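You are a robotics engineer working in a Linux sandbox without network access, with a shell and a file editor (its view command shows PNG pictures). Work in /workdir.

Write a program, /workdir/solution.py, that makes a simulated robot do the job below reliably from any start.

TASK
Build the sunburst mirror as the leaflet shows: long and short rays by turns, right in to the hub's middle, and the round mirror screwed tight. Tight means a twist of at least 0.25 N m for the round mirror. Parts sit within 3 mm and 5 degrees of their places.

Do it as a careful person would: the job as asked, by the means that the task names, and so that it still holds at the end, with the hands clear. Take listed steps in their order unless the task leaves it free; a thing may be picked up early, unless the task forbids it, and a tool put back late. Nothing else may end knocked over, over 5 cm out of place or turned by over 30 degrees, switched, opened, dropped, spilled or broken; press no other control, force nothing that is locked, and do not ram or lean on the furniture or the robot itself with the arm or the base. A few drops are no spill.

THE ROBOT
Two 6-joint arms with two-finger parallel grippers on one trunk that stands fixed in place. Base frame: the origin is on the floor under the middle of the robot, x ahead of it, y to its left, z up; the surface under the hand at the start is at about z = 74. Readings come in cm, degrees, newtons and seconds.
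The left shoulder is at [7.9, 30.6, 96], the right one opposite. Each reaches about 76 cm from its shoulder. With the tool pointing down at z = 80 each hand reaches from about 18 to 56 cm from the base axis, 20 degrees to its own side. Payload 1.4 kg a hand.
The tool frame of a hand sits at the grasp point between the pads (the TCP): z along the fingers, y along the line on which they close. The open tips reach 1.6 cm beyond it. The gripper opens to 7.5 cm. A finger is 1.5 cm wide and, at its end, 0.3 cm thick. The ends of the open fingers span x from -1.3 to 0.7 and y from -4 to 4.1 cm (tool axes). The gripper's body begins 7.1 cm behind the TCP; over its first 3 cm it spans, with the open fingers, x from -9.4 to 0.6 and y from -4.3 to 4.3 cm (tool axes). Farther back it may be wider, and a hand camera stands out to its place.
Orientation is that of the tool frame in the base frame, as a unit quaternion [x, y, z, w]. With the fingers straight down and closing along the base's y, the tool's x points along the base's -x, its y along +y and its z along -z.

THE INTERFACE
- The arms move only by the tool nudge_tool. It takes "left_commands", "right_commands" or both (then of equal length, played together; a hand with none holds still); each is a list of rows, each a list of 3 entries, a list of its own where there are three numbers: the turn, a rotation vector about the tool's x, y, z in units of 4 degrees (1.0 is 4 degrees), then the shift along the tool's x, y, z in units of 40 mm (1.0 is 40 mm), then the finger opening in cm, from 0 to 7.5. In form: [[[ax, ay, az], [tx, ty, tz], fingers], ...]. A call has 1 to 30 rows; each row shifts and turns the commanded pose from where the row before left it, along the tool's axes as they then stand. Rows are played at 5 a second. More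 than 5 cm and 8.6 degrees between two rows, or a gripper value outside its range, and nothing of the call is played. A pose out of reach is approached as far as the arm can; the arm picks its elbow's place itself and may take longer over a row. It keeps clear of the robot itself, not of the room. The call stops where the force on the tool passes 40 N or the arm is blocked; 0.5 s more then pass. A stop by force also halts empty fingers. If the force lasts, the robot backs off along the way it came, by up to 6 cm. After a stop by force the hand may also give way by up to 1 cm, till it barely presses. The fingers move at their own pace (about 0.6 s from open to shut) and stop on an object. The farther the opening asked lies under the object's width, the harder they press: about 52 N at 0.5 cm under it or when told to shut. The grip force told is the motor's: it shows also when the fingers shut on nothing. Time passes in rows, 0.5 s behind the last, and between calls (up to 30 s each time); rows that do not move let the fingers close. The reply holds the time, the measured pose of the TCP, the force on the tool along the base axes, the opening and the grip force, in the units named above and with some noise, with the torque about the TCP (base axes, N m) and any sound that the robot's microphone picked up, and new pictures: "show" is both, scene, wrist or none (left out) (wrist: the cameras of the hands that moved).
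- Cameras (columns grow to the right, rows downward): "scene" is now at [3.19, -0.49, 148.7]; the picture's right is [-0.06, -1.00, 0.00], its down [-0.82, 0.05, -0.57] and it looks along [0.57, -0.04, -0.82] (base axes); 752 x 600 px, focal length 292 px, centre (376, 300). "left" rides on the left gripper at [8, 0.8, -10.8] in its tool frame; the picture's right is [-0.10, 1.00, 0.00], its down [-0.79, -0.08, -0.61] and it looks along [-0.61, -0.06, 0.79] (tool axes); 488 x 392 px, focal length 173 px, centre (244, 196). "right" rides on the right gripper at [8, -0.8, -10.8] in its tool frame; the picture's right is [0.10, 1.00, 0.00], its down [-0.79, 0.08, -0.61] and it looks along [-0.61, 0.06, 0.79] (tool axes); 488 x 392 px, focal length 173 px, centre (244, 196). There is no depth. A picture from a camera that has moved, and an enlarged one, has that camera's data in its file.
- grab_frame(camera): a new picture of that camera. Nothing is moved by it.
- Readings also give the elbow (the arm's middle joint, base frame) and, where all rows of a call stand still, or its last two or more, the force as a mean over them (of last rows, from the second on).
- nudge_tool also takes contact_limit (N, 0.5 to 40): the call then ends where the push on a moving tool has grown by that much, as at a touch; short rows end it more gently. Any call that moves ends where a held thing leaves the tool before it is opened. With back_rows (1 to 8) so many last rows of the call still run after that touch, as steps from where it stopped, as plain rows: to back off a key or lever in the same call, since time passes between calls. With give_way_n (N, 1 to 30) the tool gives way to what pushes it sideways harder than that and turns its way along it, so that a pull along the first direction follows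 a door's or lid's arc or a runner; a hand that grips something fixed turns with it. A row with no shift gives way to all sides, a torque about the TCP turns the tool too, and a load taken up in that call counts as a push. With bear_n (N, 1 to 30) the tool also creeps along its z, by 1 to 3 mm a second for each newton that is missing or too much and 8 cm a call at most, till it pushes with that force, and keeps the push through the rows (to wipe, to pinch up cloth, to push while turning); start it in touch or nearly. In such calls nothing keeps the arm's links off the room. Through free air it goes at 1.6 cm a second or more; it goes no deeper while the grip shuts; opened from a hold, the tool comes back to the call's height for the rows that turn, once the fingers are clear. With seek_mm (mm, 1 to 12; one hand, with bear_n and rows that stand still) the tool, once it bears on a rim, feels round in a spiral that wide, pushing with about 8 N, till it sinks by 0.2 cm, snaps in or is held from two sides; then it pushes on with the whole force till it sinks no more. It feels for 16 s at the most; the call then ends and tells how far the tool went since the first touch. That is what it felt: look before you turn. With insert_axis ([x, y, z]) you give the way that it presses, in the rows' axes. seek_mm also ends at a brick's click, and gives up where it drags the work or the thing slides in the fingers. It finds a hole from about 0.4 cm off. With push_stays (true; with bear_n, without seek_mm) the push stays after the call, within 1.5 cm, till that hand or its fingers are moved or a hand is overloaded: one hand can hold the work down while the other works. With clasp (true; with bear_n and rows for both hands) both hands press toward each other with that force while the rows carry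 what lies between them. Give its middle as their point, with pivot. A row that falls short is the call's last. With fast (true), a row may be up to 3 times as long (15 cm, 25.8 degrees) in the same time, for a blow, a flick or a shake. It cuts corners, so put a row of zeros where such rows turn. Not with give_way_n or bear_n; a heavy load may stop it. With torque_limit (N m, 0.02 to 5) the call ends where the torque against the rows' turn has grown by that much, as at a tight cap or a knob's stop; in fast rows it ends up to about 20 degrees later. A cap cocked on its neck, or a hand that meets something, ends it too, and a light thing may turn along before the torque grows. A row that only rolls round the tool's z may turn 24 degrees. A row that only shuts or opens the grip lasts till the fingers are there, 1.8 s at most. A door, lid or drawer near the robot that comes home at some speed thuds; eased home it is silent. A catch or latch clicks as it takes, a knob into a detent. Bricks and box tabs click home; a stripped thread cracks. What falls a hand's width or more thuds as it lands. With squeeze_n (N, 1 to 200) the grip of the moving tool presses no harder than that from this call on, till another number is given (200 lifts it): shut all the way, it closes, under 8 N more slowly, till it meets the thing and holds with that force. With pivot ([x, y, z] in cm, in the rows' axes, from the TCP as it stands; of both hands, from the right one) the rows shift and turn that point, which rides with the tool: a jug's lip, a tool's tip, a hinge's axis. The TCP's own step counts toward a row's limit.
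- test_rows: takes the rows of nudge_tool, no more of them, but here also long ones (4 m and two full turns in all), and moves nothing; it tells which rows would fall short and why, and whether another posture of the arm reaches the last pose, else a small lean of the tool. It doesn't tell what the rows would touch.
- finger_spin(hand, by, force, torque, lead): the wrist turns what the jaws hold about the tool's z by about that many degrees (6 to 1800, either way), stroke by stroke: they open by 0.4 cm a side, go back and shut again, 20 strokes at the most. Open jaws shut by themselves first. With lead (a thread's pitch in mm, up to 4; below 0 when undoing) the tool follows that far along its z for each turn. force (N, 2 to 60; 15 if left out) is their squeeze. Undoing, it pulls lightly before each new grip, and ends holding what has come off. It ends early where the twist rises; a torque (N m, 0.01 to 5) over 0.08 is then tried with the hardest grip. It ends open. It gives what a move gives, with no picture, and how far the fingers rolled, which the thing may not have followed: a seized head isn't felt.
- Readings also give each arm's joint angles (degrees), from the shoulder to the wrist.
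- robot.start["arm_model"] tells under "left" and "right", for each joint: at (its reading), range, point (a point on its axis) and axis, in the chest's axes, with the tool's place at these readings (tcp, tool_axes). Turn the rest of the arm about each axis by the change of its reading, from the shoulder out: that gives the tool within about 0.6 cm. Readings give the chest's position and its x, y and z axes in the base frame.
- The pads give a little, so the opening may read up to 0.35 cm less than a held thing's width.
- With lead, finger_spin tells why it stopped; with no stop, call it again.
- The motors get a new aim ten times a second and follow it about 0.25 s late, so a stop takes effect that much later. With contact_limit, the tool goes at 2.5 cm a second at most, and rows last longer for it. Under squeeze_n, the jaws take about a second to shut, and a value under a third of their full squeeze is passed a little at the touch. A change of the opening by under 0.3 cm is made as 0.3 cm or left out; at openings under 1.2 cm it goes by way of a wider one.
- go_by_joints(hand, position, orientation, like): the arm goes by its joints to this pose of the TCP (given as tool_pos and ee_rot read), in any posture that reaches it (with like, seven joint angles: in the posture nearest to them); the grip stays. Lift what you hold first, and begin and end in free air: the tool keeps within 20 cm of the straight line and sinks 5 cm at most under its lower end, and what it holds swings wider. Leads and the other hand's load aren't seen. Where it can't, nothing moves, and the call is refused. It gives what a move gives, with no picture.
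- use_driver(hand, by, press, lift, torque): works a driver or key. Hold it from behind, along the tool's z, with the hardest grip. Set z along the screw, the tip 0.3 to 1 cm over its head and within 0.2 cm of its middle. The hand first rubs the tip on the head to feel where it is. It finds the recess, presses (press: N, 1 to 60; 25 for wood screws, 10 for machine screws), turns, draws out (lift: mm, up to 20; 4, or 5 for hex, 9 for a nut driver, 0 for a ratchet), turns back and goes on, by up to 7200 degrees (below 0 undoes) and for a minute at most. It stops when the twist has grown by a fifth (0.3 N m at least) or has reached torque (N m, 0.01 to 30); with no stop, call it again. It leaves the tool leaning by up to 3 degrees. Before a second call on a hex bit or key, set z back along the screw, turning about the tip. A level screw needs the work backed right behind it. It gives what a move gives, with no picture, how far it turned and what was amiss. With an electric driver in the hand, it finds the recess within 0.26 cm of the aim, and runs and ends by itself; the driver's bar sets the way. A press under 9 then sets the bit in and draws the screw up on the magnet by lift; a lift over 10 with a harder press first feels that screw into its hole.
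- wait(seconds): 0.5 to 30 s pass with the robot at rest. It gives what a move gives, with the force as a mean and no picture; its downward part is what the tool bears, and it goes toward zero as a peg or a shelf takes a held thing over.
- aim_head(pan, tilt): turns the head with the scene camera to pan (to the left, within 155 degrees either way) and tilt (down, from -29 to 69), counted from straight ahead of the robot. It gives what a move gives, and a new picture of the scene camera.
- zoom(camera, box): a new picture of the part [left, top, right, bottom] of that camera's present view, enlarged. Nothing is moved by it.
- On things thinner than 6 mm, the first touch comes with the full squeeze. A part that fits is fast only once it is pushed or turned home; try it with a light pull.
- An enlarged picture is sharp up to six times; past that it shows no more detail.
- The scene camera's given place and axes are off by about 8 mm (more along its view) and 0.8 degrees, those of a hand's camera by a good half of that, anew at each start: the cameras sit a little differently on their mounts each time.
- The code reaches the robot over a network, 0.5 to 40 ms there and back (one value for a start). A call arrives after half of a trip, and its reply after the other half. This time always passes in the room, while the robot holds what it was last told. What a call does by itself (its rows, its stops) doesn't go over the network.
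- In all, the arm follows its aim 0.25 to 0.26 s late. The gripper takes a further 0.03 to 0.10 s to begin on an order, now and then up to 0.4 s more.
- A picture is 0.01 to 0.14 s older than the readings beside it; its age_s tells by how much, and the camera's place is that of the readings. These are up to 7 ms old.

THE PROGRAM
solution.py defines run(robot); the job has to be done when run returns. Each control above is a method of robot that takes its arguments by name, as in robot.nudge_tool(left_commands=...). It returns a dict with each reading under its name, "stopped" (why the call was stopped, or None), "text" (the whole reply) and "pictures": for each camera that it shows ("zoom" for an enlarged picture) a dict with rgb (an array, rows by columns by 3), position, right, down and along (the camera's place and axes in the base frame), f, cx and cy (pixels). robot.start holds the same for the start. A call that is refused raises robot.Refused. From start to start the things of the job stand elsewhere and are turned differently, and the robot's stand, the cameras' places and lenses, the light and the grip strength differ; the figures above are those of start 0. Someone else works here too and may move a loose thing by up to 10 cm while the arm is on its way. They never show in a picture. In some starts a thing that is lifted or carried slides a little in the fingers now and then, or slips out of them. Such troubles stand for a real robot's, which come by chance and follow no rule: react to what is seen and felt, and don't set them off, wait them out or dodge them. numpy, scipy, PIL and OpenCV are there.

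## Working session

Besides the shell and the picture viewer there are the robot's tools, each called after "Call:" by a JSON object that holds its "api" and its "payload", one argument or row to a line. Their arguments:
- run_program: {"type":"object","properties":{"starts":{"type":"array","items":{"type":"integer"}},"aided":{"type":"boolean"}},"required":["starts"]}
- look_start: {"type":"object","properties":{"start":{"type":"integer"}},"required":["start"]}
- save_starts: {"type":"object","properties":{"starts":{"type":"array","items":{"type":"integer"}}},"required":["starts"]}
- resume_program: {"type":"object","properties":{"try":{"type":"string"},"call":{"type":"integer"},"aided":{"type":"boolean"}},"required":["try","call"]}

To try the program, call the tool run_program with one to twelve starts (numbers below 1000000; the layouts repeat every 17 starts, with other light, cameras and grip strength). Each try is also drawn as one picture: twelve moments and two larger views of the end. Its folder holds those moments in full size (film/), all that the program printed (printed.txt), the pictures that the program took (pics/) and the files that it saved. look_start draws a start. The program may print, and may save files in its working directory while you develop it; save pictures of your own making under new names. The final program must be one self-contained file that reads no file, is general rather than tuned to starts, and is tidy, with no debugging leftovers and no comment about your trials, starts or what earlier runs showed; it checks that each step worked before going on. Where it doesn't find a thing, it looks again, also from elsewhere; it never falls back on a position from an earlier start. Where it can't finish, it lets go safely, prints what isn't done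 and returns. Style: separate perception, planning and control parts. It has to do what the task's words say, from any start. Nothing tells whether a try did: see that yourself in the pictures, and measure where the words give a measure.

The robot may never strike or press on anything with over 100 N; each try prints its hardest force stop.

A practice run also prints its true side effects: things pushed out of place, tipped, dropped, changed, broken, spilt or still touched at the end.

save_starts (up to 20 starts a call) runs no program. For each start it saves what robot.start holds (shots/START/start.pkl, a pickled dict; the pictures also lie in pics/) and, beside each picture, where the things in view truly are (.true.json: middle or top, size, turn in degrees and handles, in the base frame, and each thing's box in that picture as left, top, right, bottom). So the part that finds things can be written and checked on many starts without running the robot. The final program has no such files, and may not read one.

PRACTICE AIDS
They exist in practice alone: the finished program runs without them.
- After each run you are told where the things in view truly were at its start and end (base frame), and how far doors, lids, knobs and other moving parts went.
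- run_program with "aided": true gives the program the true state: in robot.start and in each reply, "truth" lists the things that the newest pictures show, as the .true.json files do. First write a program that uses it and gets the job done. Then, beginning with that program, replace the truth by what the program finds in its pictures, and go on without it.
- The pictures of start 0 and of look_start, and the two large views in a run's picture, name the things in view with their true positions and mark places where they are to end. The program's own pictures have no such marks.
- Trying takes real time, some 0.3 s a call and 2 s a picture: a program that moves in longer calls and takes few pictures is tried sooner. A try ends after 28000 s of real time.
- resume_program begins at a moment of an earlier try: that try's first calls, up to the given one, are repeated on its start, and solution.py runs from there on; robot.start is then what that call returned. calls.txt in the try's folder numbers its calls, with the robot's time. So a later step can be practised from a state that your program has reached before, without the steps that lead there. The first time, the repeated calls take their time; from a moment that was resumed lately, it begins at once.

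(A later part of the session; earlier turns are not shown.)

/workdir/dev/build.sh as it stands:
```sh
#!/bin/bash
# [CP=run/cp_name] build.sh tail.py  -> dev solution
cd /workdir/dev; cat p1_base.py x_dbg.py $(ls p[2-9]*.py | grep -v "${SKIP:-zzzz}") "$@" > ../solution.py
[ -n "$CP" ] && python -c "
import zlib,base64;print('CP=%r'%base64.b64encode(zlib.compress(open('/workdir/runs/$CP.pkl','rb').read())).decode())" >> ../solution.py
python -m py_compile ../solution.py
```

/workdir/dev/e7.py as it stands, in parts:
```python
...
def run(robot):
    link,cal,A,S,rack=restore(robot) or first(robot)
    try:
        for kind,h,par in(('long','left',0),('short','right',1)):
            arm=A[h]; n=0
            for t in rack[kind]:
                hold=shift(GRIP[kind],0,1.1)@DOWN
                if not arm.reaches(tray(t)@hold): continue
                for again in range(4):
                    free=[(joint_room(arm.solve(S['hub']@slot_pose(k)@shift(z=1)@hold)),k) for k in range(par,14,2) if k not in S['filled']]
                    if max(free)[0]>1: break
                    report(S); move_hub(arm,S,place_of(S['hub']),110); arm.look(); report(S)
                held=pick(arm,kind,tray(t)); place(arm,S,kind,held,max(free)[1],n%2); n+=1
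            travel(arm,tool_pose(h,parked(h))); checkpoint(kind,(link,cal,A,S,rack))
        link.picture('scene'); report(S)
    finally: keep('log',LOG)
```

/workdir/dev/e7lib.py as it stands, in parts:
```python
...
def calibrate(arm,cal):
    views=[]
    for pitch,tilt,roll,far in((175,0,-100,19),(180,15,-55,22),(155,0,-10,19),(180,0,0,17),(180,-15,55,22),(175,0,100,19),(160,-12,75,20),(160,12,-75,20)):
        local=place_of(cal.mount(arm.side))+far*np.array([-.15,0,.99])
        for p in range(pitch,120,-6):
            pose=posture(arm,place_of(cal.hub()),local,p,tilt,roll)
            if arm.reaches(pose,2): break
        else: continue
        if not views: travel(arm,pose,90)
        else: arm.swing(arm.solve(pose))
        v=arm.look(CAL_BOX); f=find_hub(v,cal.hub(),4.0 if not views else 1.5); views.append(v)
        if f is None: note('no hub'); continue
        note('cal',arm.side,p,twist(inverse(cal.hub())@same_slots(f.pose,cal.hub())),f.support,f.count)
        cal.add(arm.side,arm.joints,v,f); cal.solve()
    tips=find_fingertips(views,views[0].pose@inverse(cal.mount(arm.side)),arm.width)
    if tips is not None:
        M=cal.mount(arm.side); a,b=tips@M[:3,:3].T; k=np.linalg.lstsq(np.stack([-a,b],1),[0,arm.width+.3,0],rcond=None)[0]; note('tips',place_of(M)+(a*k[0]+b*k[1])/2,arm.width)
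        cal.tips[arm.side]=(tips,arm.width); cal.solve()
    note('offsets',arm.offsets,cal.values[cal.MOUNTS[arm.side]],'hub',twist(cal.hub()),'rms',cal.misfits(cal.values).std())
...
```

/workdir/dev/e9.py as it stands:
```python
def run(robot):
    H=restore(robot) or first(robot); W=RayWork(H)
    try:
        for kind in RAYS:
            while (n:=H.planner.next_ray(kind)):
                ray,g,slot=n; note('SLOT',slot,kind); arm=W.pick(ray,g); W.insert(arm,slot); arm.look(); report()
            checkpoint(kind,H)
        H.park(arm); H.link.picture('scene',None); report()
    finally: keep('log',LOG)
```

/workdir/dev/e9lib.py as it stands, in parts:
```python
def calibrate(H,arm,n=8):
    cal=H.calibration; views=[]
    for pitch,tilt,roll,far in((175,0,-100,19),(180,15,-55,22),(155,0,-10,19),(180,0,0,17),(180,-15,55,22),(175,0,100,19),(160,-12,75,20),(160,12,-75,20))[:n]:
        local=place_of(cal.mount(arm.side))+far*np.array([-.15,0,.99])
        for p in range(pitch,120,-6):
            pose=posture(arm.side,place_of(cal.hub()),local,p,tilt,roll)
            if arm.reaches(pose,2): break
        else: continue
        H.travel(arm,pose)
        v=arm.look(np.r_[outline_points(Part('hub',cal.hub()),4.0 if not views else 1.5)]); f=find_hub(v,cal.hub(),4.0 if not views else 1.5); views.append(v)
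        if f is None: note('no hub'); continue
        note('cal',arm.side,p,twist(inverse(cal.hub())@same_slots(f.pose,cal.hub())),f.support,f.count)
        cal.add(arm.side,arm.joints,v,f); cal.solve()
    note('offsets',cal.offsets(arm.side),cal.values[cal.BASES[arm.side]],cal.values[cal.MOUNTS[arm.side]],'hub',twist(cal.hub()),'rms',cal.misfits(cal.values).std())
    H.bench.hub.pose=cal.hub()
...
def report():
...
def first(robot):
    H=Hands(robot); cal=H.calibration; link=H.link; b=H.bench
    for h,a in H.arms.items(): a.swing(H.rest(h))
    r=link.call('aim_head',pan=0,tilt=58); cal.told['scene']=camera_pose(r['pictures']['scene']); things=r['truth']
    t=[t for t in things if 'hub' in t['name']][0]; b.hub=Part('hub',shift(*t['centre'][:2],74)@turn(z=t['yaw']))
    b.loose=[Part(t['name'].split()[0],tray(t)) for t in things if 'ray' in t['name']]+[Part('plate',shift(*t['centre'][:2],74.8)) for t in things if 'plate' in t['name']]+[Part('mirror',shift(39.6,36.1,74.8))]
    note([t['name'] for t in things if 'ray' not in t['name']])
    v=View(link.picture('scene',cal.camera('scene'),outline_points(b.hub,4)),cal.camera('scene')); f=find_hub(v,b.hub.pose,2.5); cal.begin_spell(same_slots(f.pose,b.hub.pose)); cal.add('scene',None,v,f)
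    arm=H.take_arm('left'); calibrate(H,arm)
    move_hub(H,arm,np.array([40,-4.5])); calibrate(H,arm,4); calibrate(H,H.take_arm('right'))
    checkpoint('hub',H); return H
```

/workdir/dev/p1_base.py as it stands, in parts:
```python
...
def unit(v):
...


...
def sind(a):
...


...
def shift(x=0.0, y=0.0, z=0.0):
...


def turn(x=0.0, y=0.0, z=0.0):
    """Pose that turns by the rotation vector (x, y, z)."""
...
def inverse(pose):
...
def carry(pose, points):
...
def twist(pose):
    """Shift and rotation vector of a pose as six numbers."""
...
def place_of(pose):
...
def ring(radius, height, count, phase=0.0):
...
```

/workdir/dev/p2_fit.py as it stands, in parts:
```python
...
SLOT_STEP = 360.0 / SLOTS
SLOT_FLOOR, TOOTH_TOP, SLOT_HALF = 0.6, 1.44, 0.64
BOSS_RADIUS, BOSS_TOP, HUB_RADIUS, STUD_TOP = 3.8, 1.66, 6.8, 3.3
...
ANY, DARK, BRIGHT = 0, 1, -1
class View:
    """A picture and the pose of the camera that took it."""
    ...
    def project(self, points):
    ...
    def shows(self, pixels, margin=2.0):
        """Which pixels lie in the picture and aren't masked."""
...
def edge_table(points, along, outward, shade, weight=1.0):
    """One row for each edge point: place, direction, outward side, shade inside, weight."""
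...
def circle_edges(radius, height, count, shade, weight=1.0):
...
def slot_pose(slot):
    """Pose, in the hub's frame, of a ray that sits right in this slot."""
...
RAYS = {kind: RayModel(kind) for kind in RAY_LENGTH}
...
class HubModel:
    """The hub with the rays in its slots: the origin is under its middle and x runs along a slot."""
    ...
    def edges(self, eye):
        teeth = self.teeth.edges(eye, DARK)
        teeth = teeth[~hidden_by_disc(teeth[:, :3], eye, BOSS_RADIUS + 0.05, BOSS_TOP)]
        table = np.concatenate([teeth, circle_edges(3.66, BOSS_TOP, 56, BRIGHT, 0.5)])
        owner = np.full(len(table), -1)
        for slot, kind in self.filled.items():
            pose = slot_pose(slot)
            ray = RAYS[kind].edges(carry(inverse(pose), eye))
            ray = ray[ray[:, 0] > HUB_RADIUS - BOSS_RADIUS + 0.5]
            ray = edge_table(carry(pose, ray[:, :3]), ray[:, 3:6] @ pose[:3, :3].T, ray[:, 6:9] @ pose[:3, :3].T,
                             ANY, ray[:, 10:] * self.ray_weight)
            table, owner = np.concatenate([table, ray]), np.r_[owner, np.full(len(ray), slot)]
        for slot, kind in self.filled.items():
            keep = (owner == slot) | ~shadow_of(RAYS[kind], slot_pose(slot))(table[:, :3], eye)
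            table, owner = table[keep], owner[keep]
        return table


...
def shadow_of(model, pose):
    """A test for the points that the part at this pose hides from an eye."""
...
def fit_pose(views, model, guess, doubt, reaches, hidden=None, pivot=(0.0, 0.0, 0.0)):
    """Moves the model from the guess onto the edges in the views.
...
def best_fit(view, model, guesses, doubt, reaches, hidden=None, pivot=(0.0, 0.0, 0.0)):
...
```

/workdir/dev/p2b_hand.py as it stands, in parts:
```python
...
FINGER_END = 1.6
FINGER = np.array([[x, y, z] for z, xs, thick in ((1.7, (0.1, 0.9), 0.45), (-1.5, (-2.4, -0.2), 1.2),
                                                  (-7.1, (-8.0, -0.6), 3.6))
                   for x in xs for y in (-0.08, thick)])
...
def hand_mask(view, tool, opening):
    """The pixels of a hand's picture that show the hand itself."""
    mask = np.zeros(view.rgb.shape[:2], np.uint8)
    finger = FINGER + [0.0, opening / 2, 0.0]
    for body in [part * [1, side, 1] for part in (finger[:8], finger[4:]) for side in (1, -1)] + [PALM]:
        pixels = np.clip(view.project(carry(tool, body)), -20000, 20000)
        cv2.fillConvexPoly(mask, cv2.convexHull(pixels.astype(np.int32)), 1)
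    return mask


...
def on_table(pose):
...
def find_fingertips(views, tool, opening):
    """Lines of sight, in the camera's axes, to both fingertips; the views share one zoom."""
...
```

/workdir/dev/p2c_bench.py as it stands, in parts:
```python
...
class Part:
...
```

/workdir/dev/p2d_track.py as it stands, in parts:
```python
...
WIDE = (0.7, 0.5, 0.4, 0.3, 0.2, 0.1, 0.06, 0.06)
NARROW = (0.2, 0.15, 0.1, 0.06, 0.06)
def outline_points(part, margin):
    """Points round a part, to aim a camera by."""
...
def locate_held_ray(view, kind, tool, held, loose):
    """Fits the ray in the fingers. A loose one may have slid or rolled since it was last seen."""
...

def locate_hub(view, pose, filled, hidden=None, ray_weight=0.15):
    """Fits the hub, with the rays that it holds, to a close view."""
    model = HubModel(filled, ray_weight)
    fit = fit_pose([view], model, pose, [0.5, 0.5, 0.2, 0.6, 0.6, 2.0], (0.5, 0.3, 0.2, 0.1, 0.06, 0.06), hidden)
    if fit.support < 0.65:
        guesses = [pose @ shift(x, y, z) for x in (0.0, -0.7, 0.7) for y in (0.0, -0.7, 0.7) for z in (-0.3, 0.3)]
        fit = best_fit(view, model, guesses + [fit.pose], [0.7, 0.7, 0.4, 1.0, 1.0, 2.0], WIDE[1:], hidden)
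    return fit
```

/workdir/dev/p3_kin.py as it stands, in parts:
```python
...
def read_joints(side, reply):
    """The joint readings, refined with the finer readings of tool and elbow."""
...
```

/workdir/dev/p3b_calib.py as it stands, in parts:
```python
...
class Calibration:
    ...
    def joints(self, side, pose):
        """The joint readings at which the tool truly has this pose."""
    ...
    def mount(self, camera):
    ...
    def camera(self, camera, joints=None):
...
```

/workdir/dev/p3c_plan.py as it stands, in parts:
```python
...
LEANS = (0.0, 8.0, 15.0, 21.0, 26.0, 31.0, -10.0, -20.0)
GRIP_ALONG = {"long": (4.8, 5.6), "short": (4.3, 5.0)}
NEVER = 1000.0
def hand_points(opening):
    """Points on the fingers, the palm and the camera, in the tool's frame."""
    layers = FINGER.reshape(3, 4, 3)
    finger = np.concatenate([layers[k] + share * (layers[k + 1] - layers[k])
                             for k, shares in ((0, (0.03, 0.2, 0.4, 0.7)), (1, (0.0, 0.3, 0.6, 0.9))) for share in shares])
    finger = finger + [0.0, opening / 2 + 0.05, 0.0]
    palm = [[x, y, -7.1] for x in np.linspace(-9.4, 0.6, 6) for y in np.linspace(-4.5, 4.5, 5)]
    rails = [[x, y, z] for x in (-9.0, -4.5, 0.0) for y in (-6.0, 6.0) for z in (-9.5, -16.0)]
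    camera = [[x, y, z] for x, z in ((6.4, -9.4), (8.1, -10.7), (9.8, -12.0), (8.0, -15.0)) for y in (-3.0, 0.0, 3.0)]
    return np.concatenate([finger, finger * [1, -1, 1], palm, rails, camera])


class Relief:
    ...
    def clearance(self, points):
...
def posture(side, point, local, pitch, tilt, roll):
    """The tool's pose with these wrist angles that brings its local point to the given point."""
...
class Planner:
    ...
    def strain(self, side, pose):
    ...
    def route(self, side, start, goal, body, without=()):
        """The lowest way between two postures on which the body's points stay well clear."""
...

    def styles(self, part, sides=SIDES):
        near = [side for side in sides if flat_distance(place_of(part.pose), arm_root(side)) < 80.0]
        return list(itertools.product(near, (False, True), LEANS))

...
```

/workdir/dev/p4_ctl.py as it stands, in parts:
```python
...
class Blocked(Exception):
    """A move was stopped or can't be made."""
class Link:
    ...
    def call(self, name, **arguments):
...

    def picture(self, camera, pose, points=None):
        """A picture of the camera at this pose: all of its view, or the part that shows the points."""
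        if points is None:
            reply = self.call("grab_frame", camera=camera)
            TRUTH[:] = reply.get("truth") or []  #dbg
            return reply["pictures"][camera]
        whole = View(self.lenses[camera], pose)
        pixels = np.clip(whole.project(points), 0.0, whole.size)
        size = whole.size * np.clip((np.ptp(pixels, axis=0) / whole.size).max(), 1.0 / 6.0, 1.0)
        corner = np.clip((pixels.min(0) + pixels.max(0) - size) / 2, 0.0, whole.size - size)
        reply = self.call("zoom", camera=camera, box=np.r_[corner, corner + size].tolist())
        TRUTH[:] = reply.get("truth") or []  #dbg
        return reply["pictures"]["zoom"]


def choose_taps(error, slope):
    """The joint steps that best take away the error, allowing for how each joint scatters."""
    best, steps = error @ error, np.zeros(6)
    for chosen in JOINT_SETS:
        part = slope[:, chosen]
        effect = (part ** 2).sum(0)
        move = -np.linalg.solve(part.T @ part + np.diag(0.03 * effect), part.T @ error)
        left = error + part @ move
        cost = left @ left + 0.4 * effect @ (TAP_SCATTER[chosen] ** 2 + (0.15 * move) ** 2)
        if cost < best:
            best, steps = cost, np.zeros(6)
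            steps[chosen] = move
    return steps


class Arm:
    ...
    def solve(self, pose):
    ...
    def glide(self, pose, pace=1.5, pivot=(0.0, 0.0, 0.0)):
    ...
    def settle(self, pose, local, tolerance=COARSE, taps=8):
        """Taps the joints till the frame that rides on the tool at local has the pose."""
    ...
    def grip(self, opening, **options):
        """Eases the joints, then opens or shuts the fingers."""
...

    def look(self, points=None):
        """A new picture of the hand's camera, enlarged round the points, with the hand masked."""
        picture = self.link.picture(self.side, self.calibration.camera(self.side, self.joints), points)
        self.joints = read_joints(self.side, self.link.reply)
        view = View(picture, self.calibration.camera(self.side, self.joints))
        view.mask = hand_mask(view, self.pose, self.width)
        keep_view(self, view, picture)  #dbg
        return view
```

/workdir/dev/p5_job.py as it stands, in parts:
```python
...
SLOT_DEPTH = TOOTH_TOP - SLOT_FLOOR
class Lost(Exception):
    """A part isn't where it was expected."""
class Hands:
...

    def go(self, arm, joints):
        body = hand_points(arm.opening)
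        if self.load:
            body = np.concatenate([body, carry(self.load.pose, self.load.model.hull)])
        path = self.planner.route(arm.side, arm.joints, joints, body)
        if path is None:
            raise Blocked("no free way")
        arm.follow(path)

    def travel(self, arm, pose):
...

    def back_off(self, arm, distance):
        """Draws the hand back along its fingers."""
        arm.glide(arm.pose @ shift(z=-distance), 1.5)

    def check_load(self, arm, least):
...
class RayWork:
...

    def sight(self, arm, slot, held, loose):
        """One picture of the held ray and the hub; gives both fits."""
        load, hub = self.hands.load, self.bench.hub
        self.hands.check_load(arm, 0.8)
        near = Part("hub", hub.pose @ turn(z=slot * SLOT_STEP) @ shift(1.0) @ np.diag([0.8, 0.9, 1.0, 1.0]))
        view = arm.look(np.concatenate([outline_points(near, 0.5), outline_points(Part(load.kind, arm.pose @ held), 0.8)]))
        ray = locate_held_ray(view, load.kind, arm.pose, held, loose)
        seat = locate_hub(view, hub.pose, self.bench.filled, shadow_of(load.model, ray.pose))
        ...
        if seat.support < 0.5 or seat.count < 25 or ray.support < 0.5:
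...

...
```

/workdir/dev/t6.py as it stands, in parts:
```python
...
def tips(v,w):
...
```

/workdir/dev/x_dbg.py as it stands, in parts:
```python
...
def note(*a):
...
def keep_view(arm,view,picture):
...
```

View /tmp/a.png

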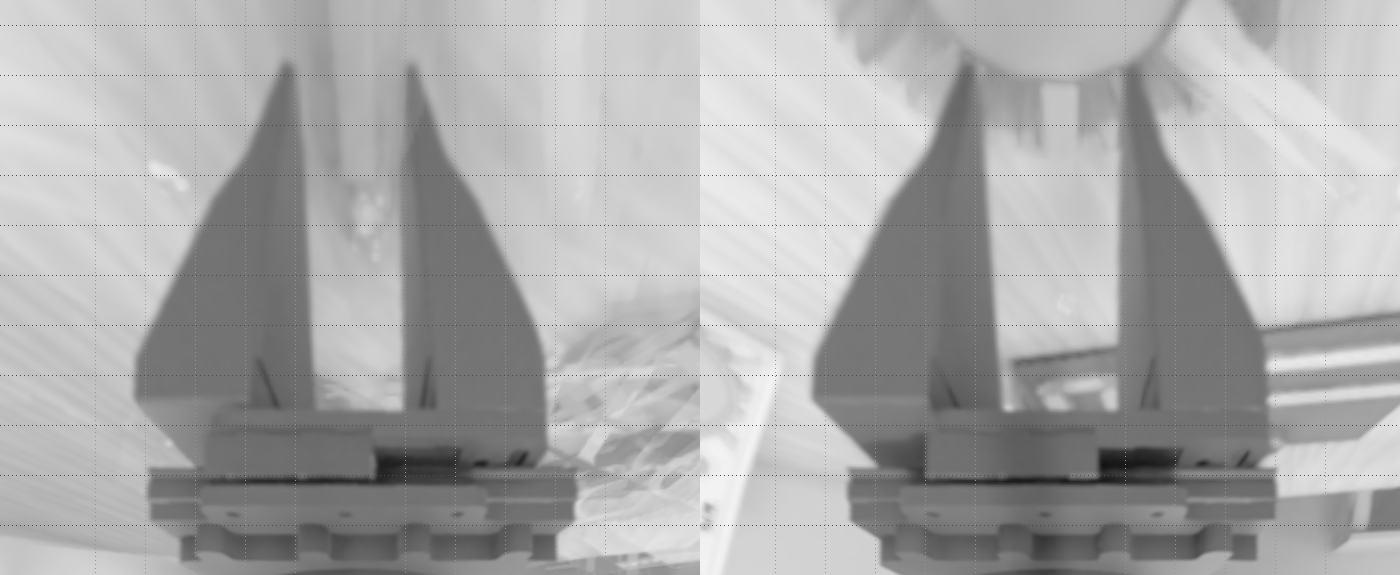

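```bash
cd /workdir/dev; python - <<'E'
s=open('p2b_hand.py').read()
a=s.index('FINGER = '); b=s.index('PALM = ')
s=s[:a]+'''FINGER = np.array([[[x, y, z] for x in xs for y in (-0.08, thick)] for z, xs, thick in (
    (FINGER_END, (0.1, 0.7), 0.35), (-0.6, (-1.7, 0.1), 1.05), (-4.6, (-5.5, -0.4), 3.3), (-7.1, (-8.0, -0.6), 3.3))])
'''+s[b:]
s=s.replace("[part * [1, side, 1] for part in (finger[:8], finger[4:]) for side in (1, -1)]","[part.reshape(-1, 3) * [1, side, 1] for part in (finger[:2], finger[1:]) for side in (1, -1)]")
open('p2b_hand.py','w').write(s)
s=open('p3c_plan.py').read()
a=s.index('    layers = FINGER.reshape'); b=s.index('    finger = finger + [0.0')
s=s[:a]+'''    finger = np.concatenate([low + share * (high - low) for low, high in zip(FINGER, FINGER[1:])
                             for share in (0.0, 0.25, 0.5, 0.75)])
'''+s[b:]
s=s.replace('{"long": (4.8, 5.6), "short": (4.3, 5.0)}','{"long": (4.8, 4.8), "short": (4.3, 4.7)}')
open('p3c_plan.py','w').write(s)
s=open('p2_fit.py').read()
s=s.replace('''        table = np.concatenate([teeth, circle_edges(3.66, BOSS_TOP, 56, BRIGHT, 0.5)])
''','''        side = unit([-eye[1], eye[0], 0.0])
        stud = [edge_table(out * 0.4 + np.outer(np.linspace(2.1, 3.1, 5), [0, 0, 1]), [0, 0, 1], out, ANY) for out in (side, -side)]
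        table = np.concatenate([teeth, circle_edges(3.66, BOSS_TOP, 56, BRIGHT, 0.5)] + stud)
''')
open('p2_fit.py','w').write(s)
s=open('p4_ctl.py').read()
a=s.index('    def picture(self'); b=s.index('def choose_taps')
s=s[:a]+'''    def box_round(self, camera, pose, points):
        """The part of the camera's view, at this pose, that shows the points."""
        whole = View(self.lenses[camera], pose)
        pixels = np.clip(whole.project(points), 0.0, whole.size)
        size = whole.size * np.clip((np.ptp(pixels, axis=0) / whole.size).max(), 1.0 / 6.0, 1.0)
        corner = np.clip((pixels.min(0) + pixels.max(0) - size) / 2, 0.0, whole.size - size)
        return np.r_[corner, corner + size].tolist()

    def picture(self, camera, box=None):
        reply = self.call("zoom", camera=camera, box=box) if box else self.call("grab_frame", camera=camera)
        TRUTH[:] = reply.get("truth") or []  #dbg
        return reply["pictures"]["zoom" if box else camera]


'''+s[b:]
a=s.index('    def look(self')
s=s[:a]+'''    def look(self, points=None, box=None):
        """A new picture of the hand's camera, enlarged round the points, with the hand masked."""
        if points is not None:
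            box = self.link.box_round(self.side, self.calibration.camera(self.side, self.joints), points)
        picture = self.link.picture(self.side, box)
        self.joints = read_joints(self.side, self.link.reply)
        view = View(picture, self.calibration.camera(self.side, self.joints))
        view.mask = hand_mask(view, self.pose, self.width)
        keep_view(self, view, picture)  #dbg
        return view


'''
open('p4_ctl.py','w').write(s)
s=open('p2d_track.py').read()
a=s.index('def locate_hub')
s=s[:a]+'''def locate_hub(view, pose, filled, hidden=None):
    """Fits the hub, with the rays that it holds, to a close view."""
    model = HubModel(filled)
    fit = fit_pose([view], model, pose, [0.5, 0.5, 0.2, 0.6, 0.6, 2.0], (0.5, 0.3, 0.2, 0.1, 0.06, 0.06), hidden)
    if fit.support < 0.75:
        guesses = [pose @ shift(x, y, z) for x in (0.0, -0.7, 0.7) for y in (0.0, -0.7, 0.7) for z in (-0.3, 0.3)]
        fit = best_fit(view, model, guesses + [fit.pose], [0.7, 0.7, 0.4, 1.0, 1.0, 2.0], WIDE[1:], hidden)
    return fit


def follow_hub(view, pose, filled, hidden):
    """Corrects the pose of the hub when little of it but its rays shows."""
    guesses = [pose @ shift(*offset) for offset in np.r_[np.zeros((1, 3)), ring(0.25, 0.0, 4)]]
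    return best_fit(view, HubModel(filled, 0.4), guesses, [0.25, 0.25, 0.08, 0.25, 0.25, 0.3], (0.25,) + NARROW, hidden)


'''
open('p2d_track.py','w').write(s)
s=open('p5_job.py').read()
a=s.index('    def sight(self'); 
s=s[:a]+'''    def sight(self, arm, seat, slot, held, first, blind):
        """Finds the held ray and the hub in one picture, and gives the hub's pose."""
        load = self.hands.load
        self.hands.check_load(arm, 0.8)
        near = carry(seat @ turn(z=slot * SLOT_STEP), ring(7.5 if blind else 6.0, 1.0, 8) + [1.5, 0.0, 0.0])
        view = arm.look(np.concatenate([near, outline_points(Part(load.kind, arm.pose @ held), 0.8)]))
        ray = locate_held_ray(view, load.kind, arm.pose, held, first)
        hub = (follow_hub if blind else locate_hub)(view, seat, self.bench.filled, shadow_of(load.model, ray.pose))
        note("   held", twist(inverse(held) @ inverse(arm.pose) @ ray.pose), ray.support, ray.count, "hub", twist(inverse(seat) @ hub.pose), hub.support, hub.count)  #dbg
        if hub.support < 0.5 or hub.count < 15 or ray.support < 0.5:
            raise Lost("the hub or the held ray isn't seen")
        load.pose = inverse(arm.pose) @ ray.pose
        return hub.pose

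    def insert(self, arm, slot):
        """Lines the ray up over its slot, lowers it short of the middle, then pushes it in."""
        load, hub = self.hands.load, self.bench.hub
        held, seat, blind = load.pose, hub.pose, load.pose[0, 0] > 0

        def goal(gap, rise):
            return seat @ slot_pose(slot) @ shift(gap, 0.0, rise) @ inverse(load.pose)

        self.hands.travel(arm, goal(-8.0, 4.5) if blind else goal(0.45, SLOT_DEPTH + 1.5))
        seat = self.sight(arm, seat, slot, held, True, False)
        held, hub.pose = load.pose, on_table(seat)
        if blind:
            arm.glide(goal(0.45, 3.0), 1.5)
        for _ in range(12):
            off = twist(inverse(seat @ slot_pose(slot)) @ arm.pose @ load.pose)
            note("     off", off)  #dbg
            aligned = abs(off[1] + 1.3 * sind(off[5])) < 0.08 and abs(off[5]) < 1.5 and 0.15 < off[0] < 0.8
            if off[2] < SLOT_DEPTH - 0.3:
                break
            if aligned and off[2] < SLOT_DEPTH + 0.5:
                arm.glide(shift(z=0.15 - off[2]) @ arm.pose, 0.35)
            else:
                pose = goal(0.45, SLOT_DEPTH + 0.2)
                if off[2] > SLOT_DEPTH + 0.8:
                    arm.glide(pose, 0.8)
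                arm.settle(pose @ load.pose @ shift(1.2), load.pose @ shift(1.2), [0.12, 0.04, 0.1, 1.2, 0.9, 0.7])
            seat = self.sight(arm, seat, slot, held, False, blind)
        else:
            raise Blocked("a ray won't go into its slot")
        arm.glide(goal(-0.25, 0.2), 0.3)
        arm.grip(2.2)
        self.hands.load = None
        self.bench.filled[slot] = load.kind
        self.hands.back_off(arm, 4.0)


'''
open('p5_job.py','w').write(s)
s=open('e9lib.py').read()
s=s.replace("v=arm.look(np.r_[outline_points(Part('hub',cal.hub()),4.0 if not views else 1.5)])","v=arm.look(box=[122,10,366,206])")
s=s.replace("    note('offsets'","    tips=find_fingertips(views,views[0].pose@inverse(cal.mount(arm.side)),arm.width)\n    if tips is not None: cal.tips[arm.side]=(tips,arm.width); cal.solve()\n    note('offsets'")
s=s.replace("link.picture('scene',cal.camera('scene'),outline_points(b.hub,4))","link.picture('scene',link.box_round('scene',cal.camera('scene'),outline_points(b.hub,4)))")
open('e9lib.py','w').write(s)
s=open('e9.py').read().replace("picture('scene',None)","picture('scene')"); open('e9.py','w').write(s)
E
./build.sh e9lib.py e9.py
```

```text
(no output)
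```

Call:
{"api": "run_program", "payload": {
  "starts": [0],
  "aided": true
}}

```text
start 0: the program crashed; ended at 199 s after 125 calls; force stops 0; side effects: sun ray4 is still touched; picture: runs/017_start0/film.png
truly, at the start (base frame, cm): slotted hub middle [42.0, -12.9, 75.6], turned 119.0 degrees; long ray middle [28.3, 27.4, 76.0], turned 77.0 degrees; short ray middle [23.0, -28.4, 75.0], turned 88.0 degrees; long ray middle [32.6, 26.4, 76.0], turned 77.0 degrees; short ray middle [31.6, -31.4, 76.0], turned -90.0 degrees; long ray middle [36.8, 25.4, 76.0], turned 77.0 degrees; short ray middle [36.0, -31.4, 76.0], turned -90.0 degrees; long ray middle [41.0, 24.4, 76.0], turned 77.0 degrees; short ray middle [40.3, -31.4, 76.0], turned -90.0 degrees; long ray middle [45.3, 23.5, 76.0], turned 77.0 degrees; short ray middle [44.7, -31.4, 76.0], turned -90.0 degrees; long ray middle [49.5, 22.5, 76.0], turned 77.0 degrees; short ray middle [49.0, -31.4, 76.0], turned -90.0 degrees; long ray middle [53.7, 21.5, 76.0], turned 77.0 degrees; short ray middle [53.4, -31.4, 76.0], turned -90.0 degrees; pearl rimmed plate middle [28.7, -45.8, 75.5], turned 2.0 degrees
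truly, at the end (base frame, cm): slotted hub middle [40.1, -6.5, 75.6], turned 120.0 degrees; long ray middle [43.7, 2.7, 75.2], turned 69.0 degrees; short ray middle [23.0, -28.4, 75.0], turned 88.0 degrees; long ray middle [32.8, -13.2, 75.2], turned -138.0 degrees; short ray middle [31.6, -31.4, 76.0], turned -90.0 degrees; long ray middle [36.7, 25.5, 78.0], turned 77.0 degrees; short ray middle [36.0, -31.4, 76.0], turned -90.0 degrees; long ray middle [41.0, 24.4, 76.0], turned 77.0 degrees; short ray middle [40.3, -31.4, 76.0], turned -90.0 degrees; long ray middle [45.3, 23.5, 76.0], turned 77.0 degrees; short ray middle [44.7, -31.4, 76.0], turned -90.0 degrees; long ray middle [49.5, 22.5, 76.0], turned 77.0 degrees; short ray middle [49.0, -31.4, 76.0], turned -90.0 degrees; long ray middle [53.7, 21.5, 76.0], turned 77.0 degrees; short ray middle [53.4, -31.4, 76.0], turned -90.0 degrees; pearl rimmed plate middle [28.7, -45.8, 75.5], turned 2.0 degrees
Traceback (most recent call last):
  File "solution.py", line 1418, in run
    ray,g,slot=n; note('SLOT',slot,kind); arm=W.pick(ray,g); W.insert(arm,slot); arm.look(); report()
                                                             ~~~~~~~~^^^^^^^^^^
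  File "solution.py", line 1331, in insert
    self.hands.travel(arm, goal(-8.0, 4.5) if blind else goal(0.45, SLOT_DEPTH + 1.5))
    ~~~~~~~~~~~~~~~~~^^^^^^^^^^^^^^^^^^^^^^^^^^^^^^^^^^^^^^^^^^^^^^^^^^^^^^^^^^^^^^^^^
  File "solution.py", line 1266, in travel
    raise Blocked("out of reach")
sol.Blocked: out of reach
```

```bash
cd /workdir/dev; python - <<'E'
s=open('p3c_plan.py').read()
s=s.replace('''    def styles(self, part''','''    def viewpoint(self, side, target, body, roll, distance=19.0, tilt=0.0, steepest=180.0):
        """The most upright pose from which the hand's camera sees the target beyond the fingers."""
        local = place_of(self.calibration.mount(side)) + distance * unit([-0.15, 0.0, 1.0])
        relief = self.relief(margin=1.0)
        for pitch in np.arange(steepest, 115.0, -5.0):
            pose = posture(side, target, local, pitch, tilt, roll)
            if self.strain(side, pose) < NEVER and relief.clearance(carry(pose, body)) > 1.5:
                return pose
        return None

    def styles(self, part''')
open('p3c_plan.py','w').write(s)
s=open('p5_job.py').read()
s=s.replace('''    def go(self, arm, joints):
        body = hand_points(arm.opening)
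        if self.load:
            body = np.concatenate([body, carry(self.load.pose, self.load.model.hull)])
        path = self.planner.route(arm.side, arm.joints, joints, body)
''','''    def body(self, arm):
        """Points on the hand and on what it holds."""
        held = [carry(self.load.pose, self.load.model.hull)] if self.load else []
        return np.concatenate([hand_points(arm.opening)] + held)

    def go(self, arm, joints):
        path = self.planner.route(arm.side, arm.joints, joints, self.body(arm))
''')
s=s.replace('''    def back_off(''','''    def face(self, arm, target):
        """Brings the hand's camera over the target, with as little roll of the wrist as will do."""
        roll = float(np.clip(arm.joints[5], -100.0, 100.0))
        for distance, share in itertools.product((18.0, 22.0, 27.0), (1.0, 0.6, 0.0)):
            pose = self.planner.viewpoint(arm.side, target, self.body(arm), roll * share, distance)
            if pose is not None:
                return self.travel(arm, pose)
        raise Blocked("no place to look from")

    def back_off(''')
s=s.replace('''        self.hands.travel(arm, goal(-8.0, 4.5) if blind else goal(0.45, SLOT_DEPTH + 1.5))
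''','''        if blind:
            self.hands.face(arm, place_of(seat), arm.solve(goal(0.0, 0.0))[5])
        else:
            self.hands.travel(arm, goal(0.45, SLOT_DEPTH + 1.5))
''').replace("            arm.glide(goal(0.45, 3.0), 1.5)\n","            self.hands.travel(arm, goal(0.45, SLOT_DEPTH + 1.5))\n")
s=s.replace('''    def face(self, arm, target):
        """Brings the hand's camera over the target, with as little roll of the wrist as will do."""
        roll = float(np.clip(arm.joints[5], -100.0, 100.0))
''','''    def face(self, arm, target, roll):
        """Brings the hand's camera over the target, with about this roll of the wrist."""
        roll = float(np.clip(roll, -100.0, 100.0))
''')
s=s.replace('''        self.hands.back_off(arm, 4.0)
''','''        self.hands.back_off(arm, 3.0)

    def check(self, arm, slot):
        """Looks whether the ray sits in its slot."""
        hub, kind = self.bench.hub, self.bench.filled[slot]
        self.hands.face(arm, place_of(hub.pose @ slot_pose(slot)), arm.joints[5])
        view = arm.look(np.concatenate([outline_points(hub, 0.5), outline_points(Part(kind, hub.pose @ slot_pose(slot)), 1.0)]))
        seat = locate_hub(view, hub.pose, self.bench.filled)
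        hub.pose = on_table(seat.pose)
        ray = locate_seated_ray(view, seat.pose, slot, kind)
        note("   check", seat.support, twist(inverse(seat.pose @ slot_pose(slot)) @ ray.pose), ray.support, ray.count)  #dbg
''')
open('p5_job.py','w').write(s)
s=open('p2d_track.py').read()
s=s.replace('''def locate_hub(''','''def locate_seated_ray(view, hub, slot, kind):
    """Fits a ray that should lie in this slot; it may stand off the middle."""
    back = inverse(hub)

    def sunk(points, _):
        local = carry(back, points)
        return (np.hypot(local[:, 0], local[:, 1]) < HUB_RADIUS + 0.4) & (local[:, 2] < TOOTH_TOP)

    guesses = [hub @ slot_pose(slot) @ shift(gap) for gap in (0.0, 0.3, 0.7)]
    return best_fit(view, RAYS[kind], guesses, [0.4, 0.06, 0.04, 1.0, 0.3, 1.0], NARROW, sunk)


def locate_hub(''')
open('p2d_track.py','w').write(s)
s=open('e9.py').read().replace("arm.look(); report()","W.check(arm,slot); report()"); open('e9.py','w').write(s)
E
grep -n "checkpoint" ../runs/017_start0/notes.txt; grep offsets ../runs/017_start0/notes.txt; CP=017_start0/cp_hub ./build.sh e9lib.py e9.py; head -3 ../runs/017_start0/calls.txt
```

```text
28:[64 114s v21] checkpoint hub
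[21 41s v7] offsets [ 0.71 -0.25  0.29 -0.63 -2.41 -2.54] [ 0.08  0.28 -0.19  0.75 -0.41  0.09] [-0.1   0.31  0.26 -0.13 -0.57 -0.49] hub [ 42.58 -12.93  74.     0.     0.   119.31] rms 0.81
[45 70s v13] offsets [ 0.78 -0.09  0.41 -0.64 -2.5  -2.54] [ 0.06  0.26 -0.24  0.58 -0.68  0.1 ] [-0.09  0.29  0.29 -0.13 -0.64 -0.45] hub [ 40.6   -6.5   74.     0.     0.   119.99] rms 0.82
[64 114s v21] offsets [-0.59  0.15  1.01 -2.11  1.44 -2.24] [ 0.05  0.08  0.16 -0.29 -0.27 -0.07] [ 0.11 -0.11 -0.11 -0.17  0.    0.09] hub [ 40.54  -6.58  74.     0.     0.   119.96] rms 0.82
1 3.4 s nudge_tool
2 7.1 s nudge_tool
3 8.1 s aim_head
```

Call:
{"api": "resume_program", "payload": {
  "try": "017_start0",
  "call": 64,
  "aided": true
}}

```text
start 0: the program crashed; ended at 536 s after 319 calls; force stops 0; side effects: sun ray9 is still touched; picture: runs/018_start0/film.png
truly, at the start (base frame, cm): slotted hub middle [42.0, -12.9, 75.6], turned 119.0 degrees; long ray middle [28.3, 27.4, 76.0], turned 77.0 degrees; short ray middle [23.0, -28.4, 75.0], turned 88.0 degrees; long ray middle [32.6, 26.4, 76.0], turned 77.0 degrees; short ray middle [31.6, -31.4, 76.0], turned -90.0 degrees; long ray middle [36.8, 25.4, 76.0], turned 77.0 degrees; short ray middle [36.0, -31.4, 76.0], turned -90.0 degrees; long ray middle [41.0, 24.4, 76.0], turned 77.0 degrees; short ray middle [40.3, -31.4, 76.0], turned -90.0 degrees; long ray middle [45.3, 23.5, 76.0], turned 77.0 degrees; short ray middle [44.7, -31.4, 76.0], turned -90.0 degrees; long ray middle [49.5, 22.5, 76.0], turned 77.0 degrees; short ray middle [49.0, -31.4, 76.0], turned -90.0 degrees; long ray middle [53.7, 21.5, 76.0], turned 77.0 degrees; short ray middle [53.4, -31.4, 76.0], turned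 -90.0 degrees; pearl rimmed plate middle [28.7, -45.8, 75.5], turned 2.0 degrees
truly, at the end (base frame, cm): slotted hub middle [40.0, -6.5, 75.6], turned 120.0 degrees; long ray middle [43.6, 2.7, 75.2], turned 69.0 degrees; short ray middle [23.0, -28.4, 75.0], turned 88.0 degrees; long ray middle [32.8, -13.2, 75.2], turned -138.0 degrees; short ray middle [44.2, -13.6, 75.2], turned -60.0 degrees; long ray middle [35.1, 2.0, 75.2], turned 120.0 degrees; short ray middle [39.4, 1.8, 75.2], turned 95.0 degrees; long ray middle [30.3, -5.0, 75.2], turned 171.0 degrees; short ray middle [48.4, -7.8, 75.2], turned -9.0 degrees; long ray middle [49.6, -3.6, 75.2], turned 17.0 degrees; short ray middle [46.6, -0.6, 77.7], turned 43.0 degrees; long ray middle [40.8, -16.3, 75.2], turned -86.0 degrees; long ray middle [48.4, -12.1, 75.2], turned -34.0 degrees; pearl rimmed plate middle [28.7, -45.8, 75.5], turned 2.0 degrees; round mirror middle [39.6, 36.1, 75.6], turned -109.0 degrees; long ray board middle [42.4, 28.3, 75.8], turned -103.0 degrees
Traceback (most recent call last):
  File "solution.py", line 1464, in run
    ray,g,slot=n; note('SLOT',slot,kind); arm=W.pick(ray,g); W.insert(arm,slot); W.check(arm,slot); report()
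                                                             ~~~~~~~~^^^^^^^^^^
  File "solution.py", line 1368, in insert
    seat = self.sight(arm, seat, slot, held, True, False)
  File "solution.py", line 1352, in sight
    raise Lost("the hub or the held ray isn't seen")
sol.Lost: the hub or the held ray isn't seen
```

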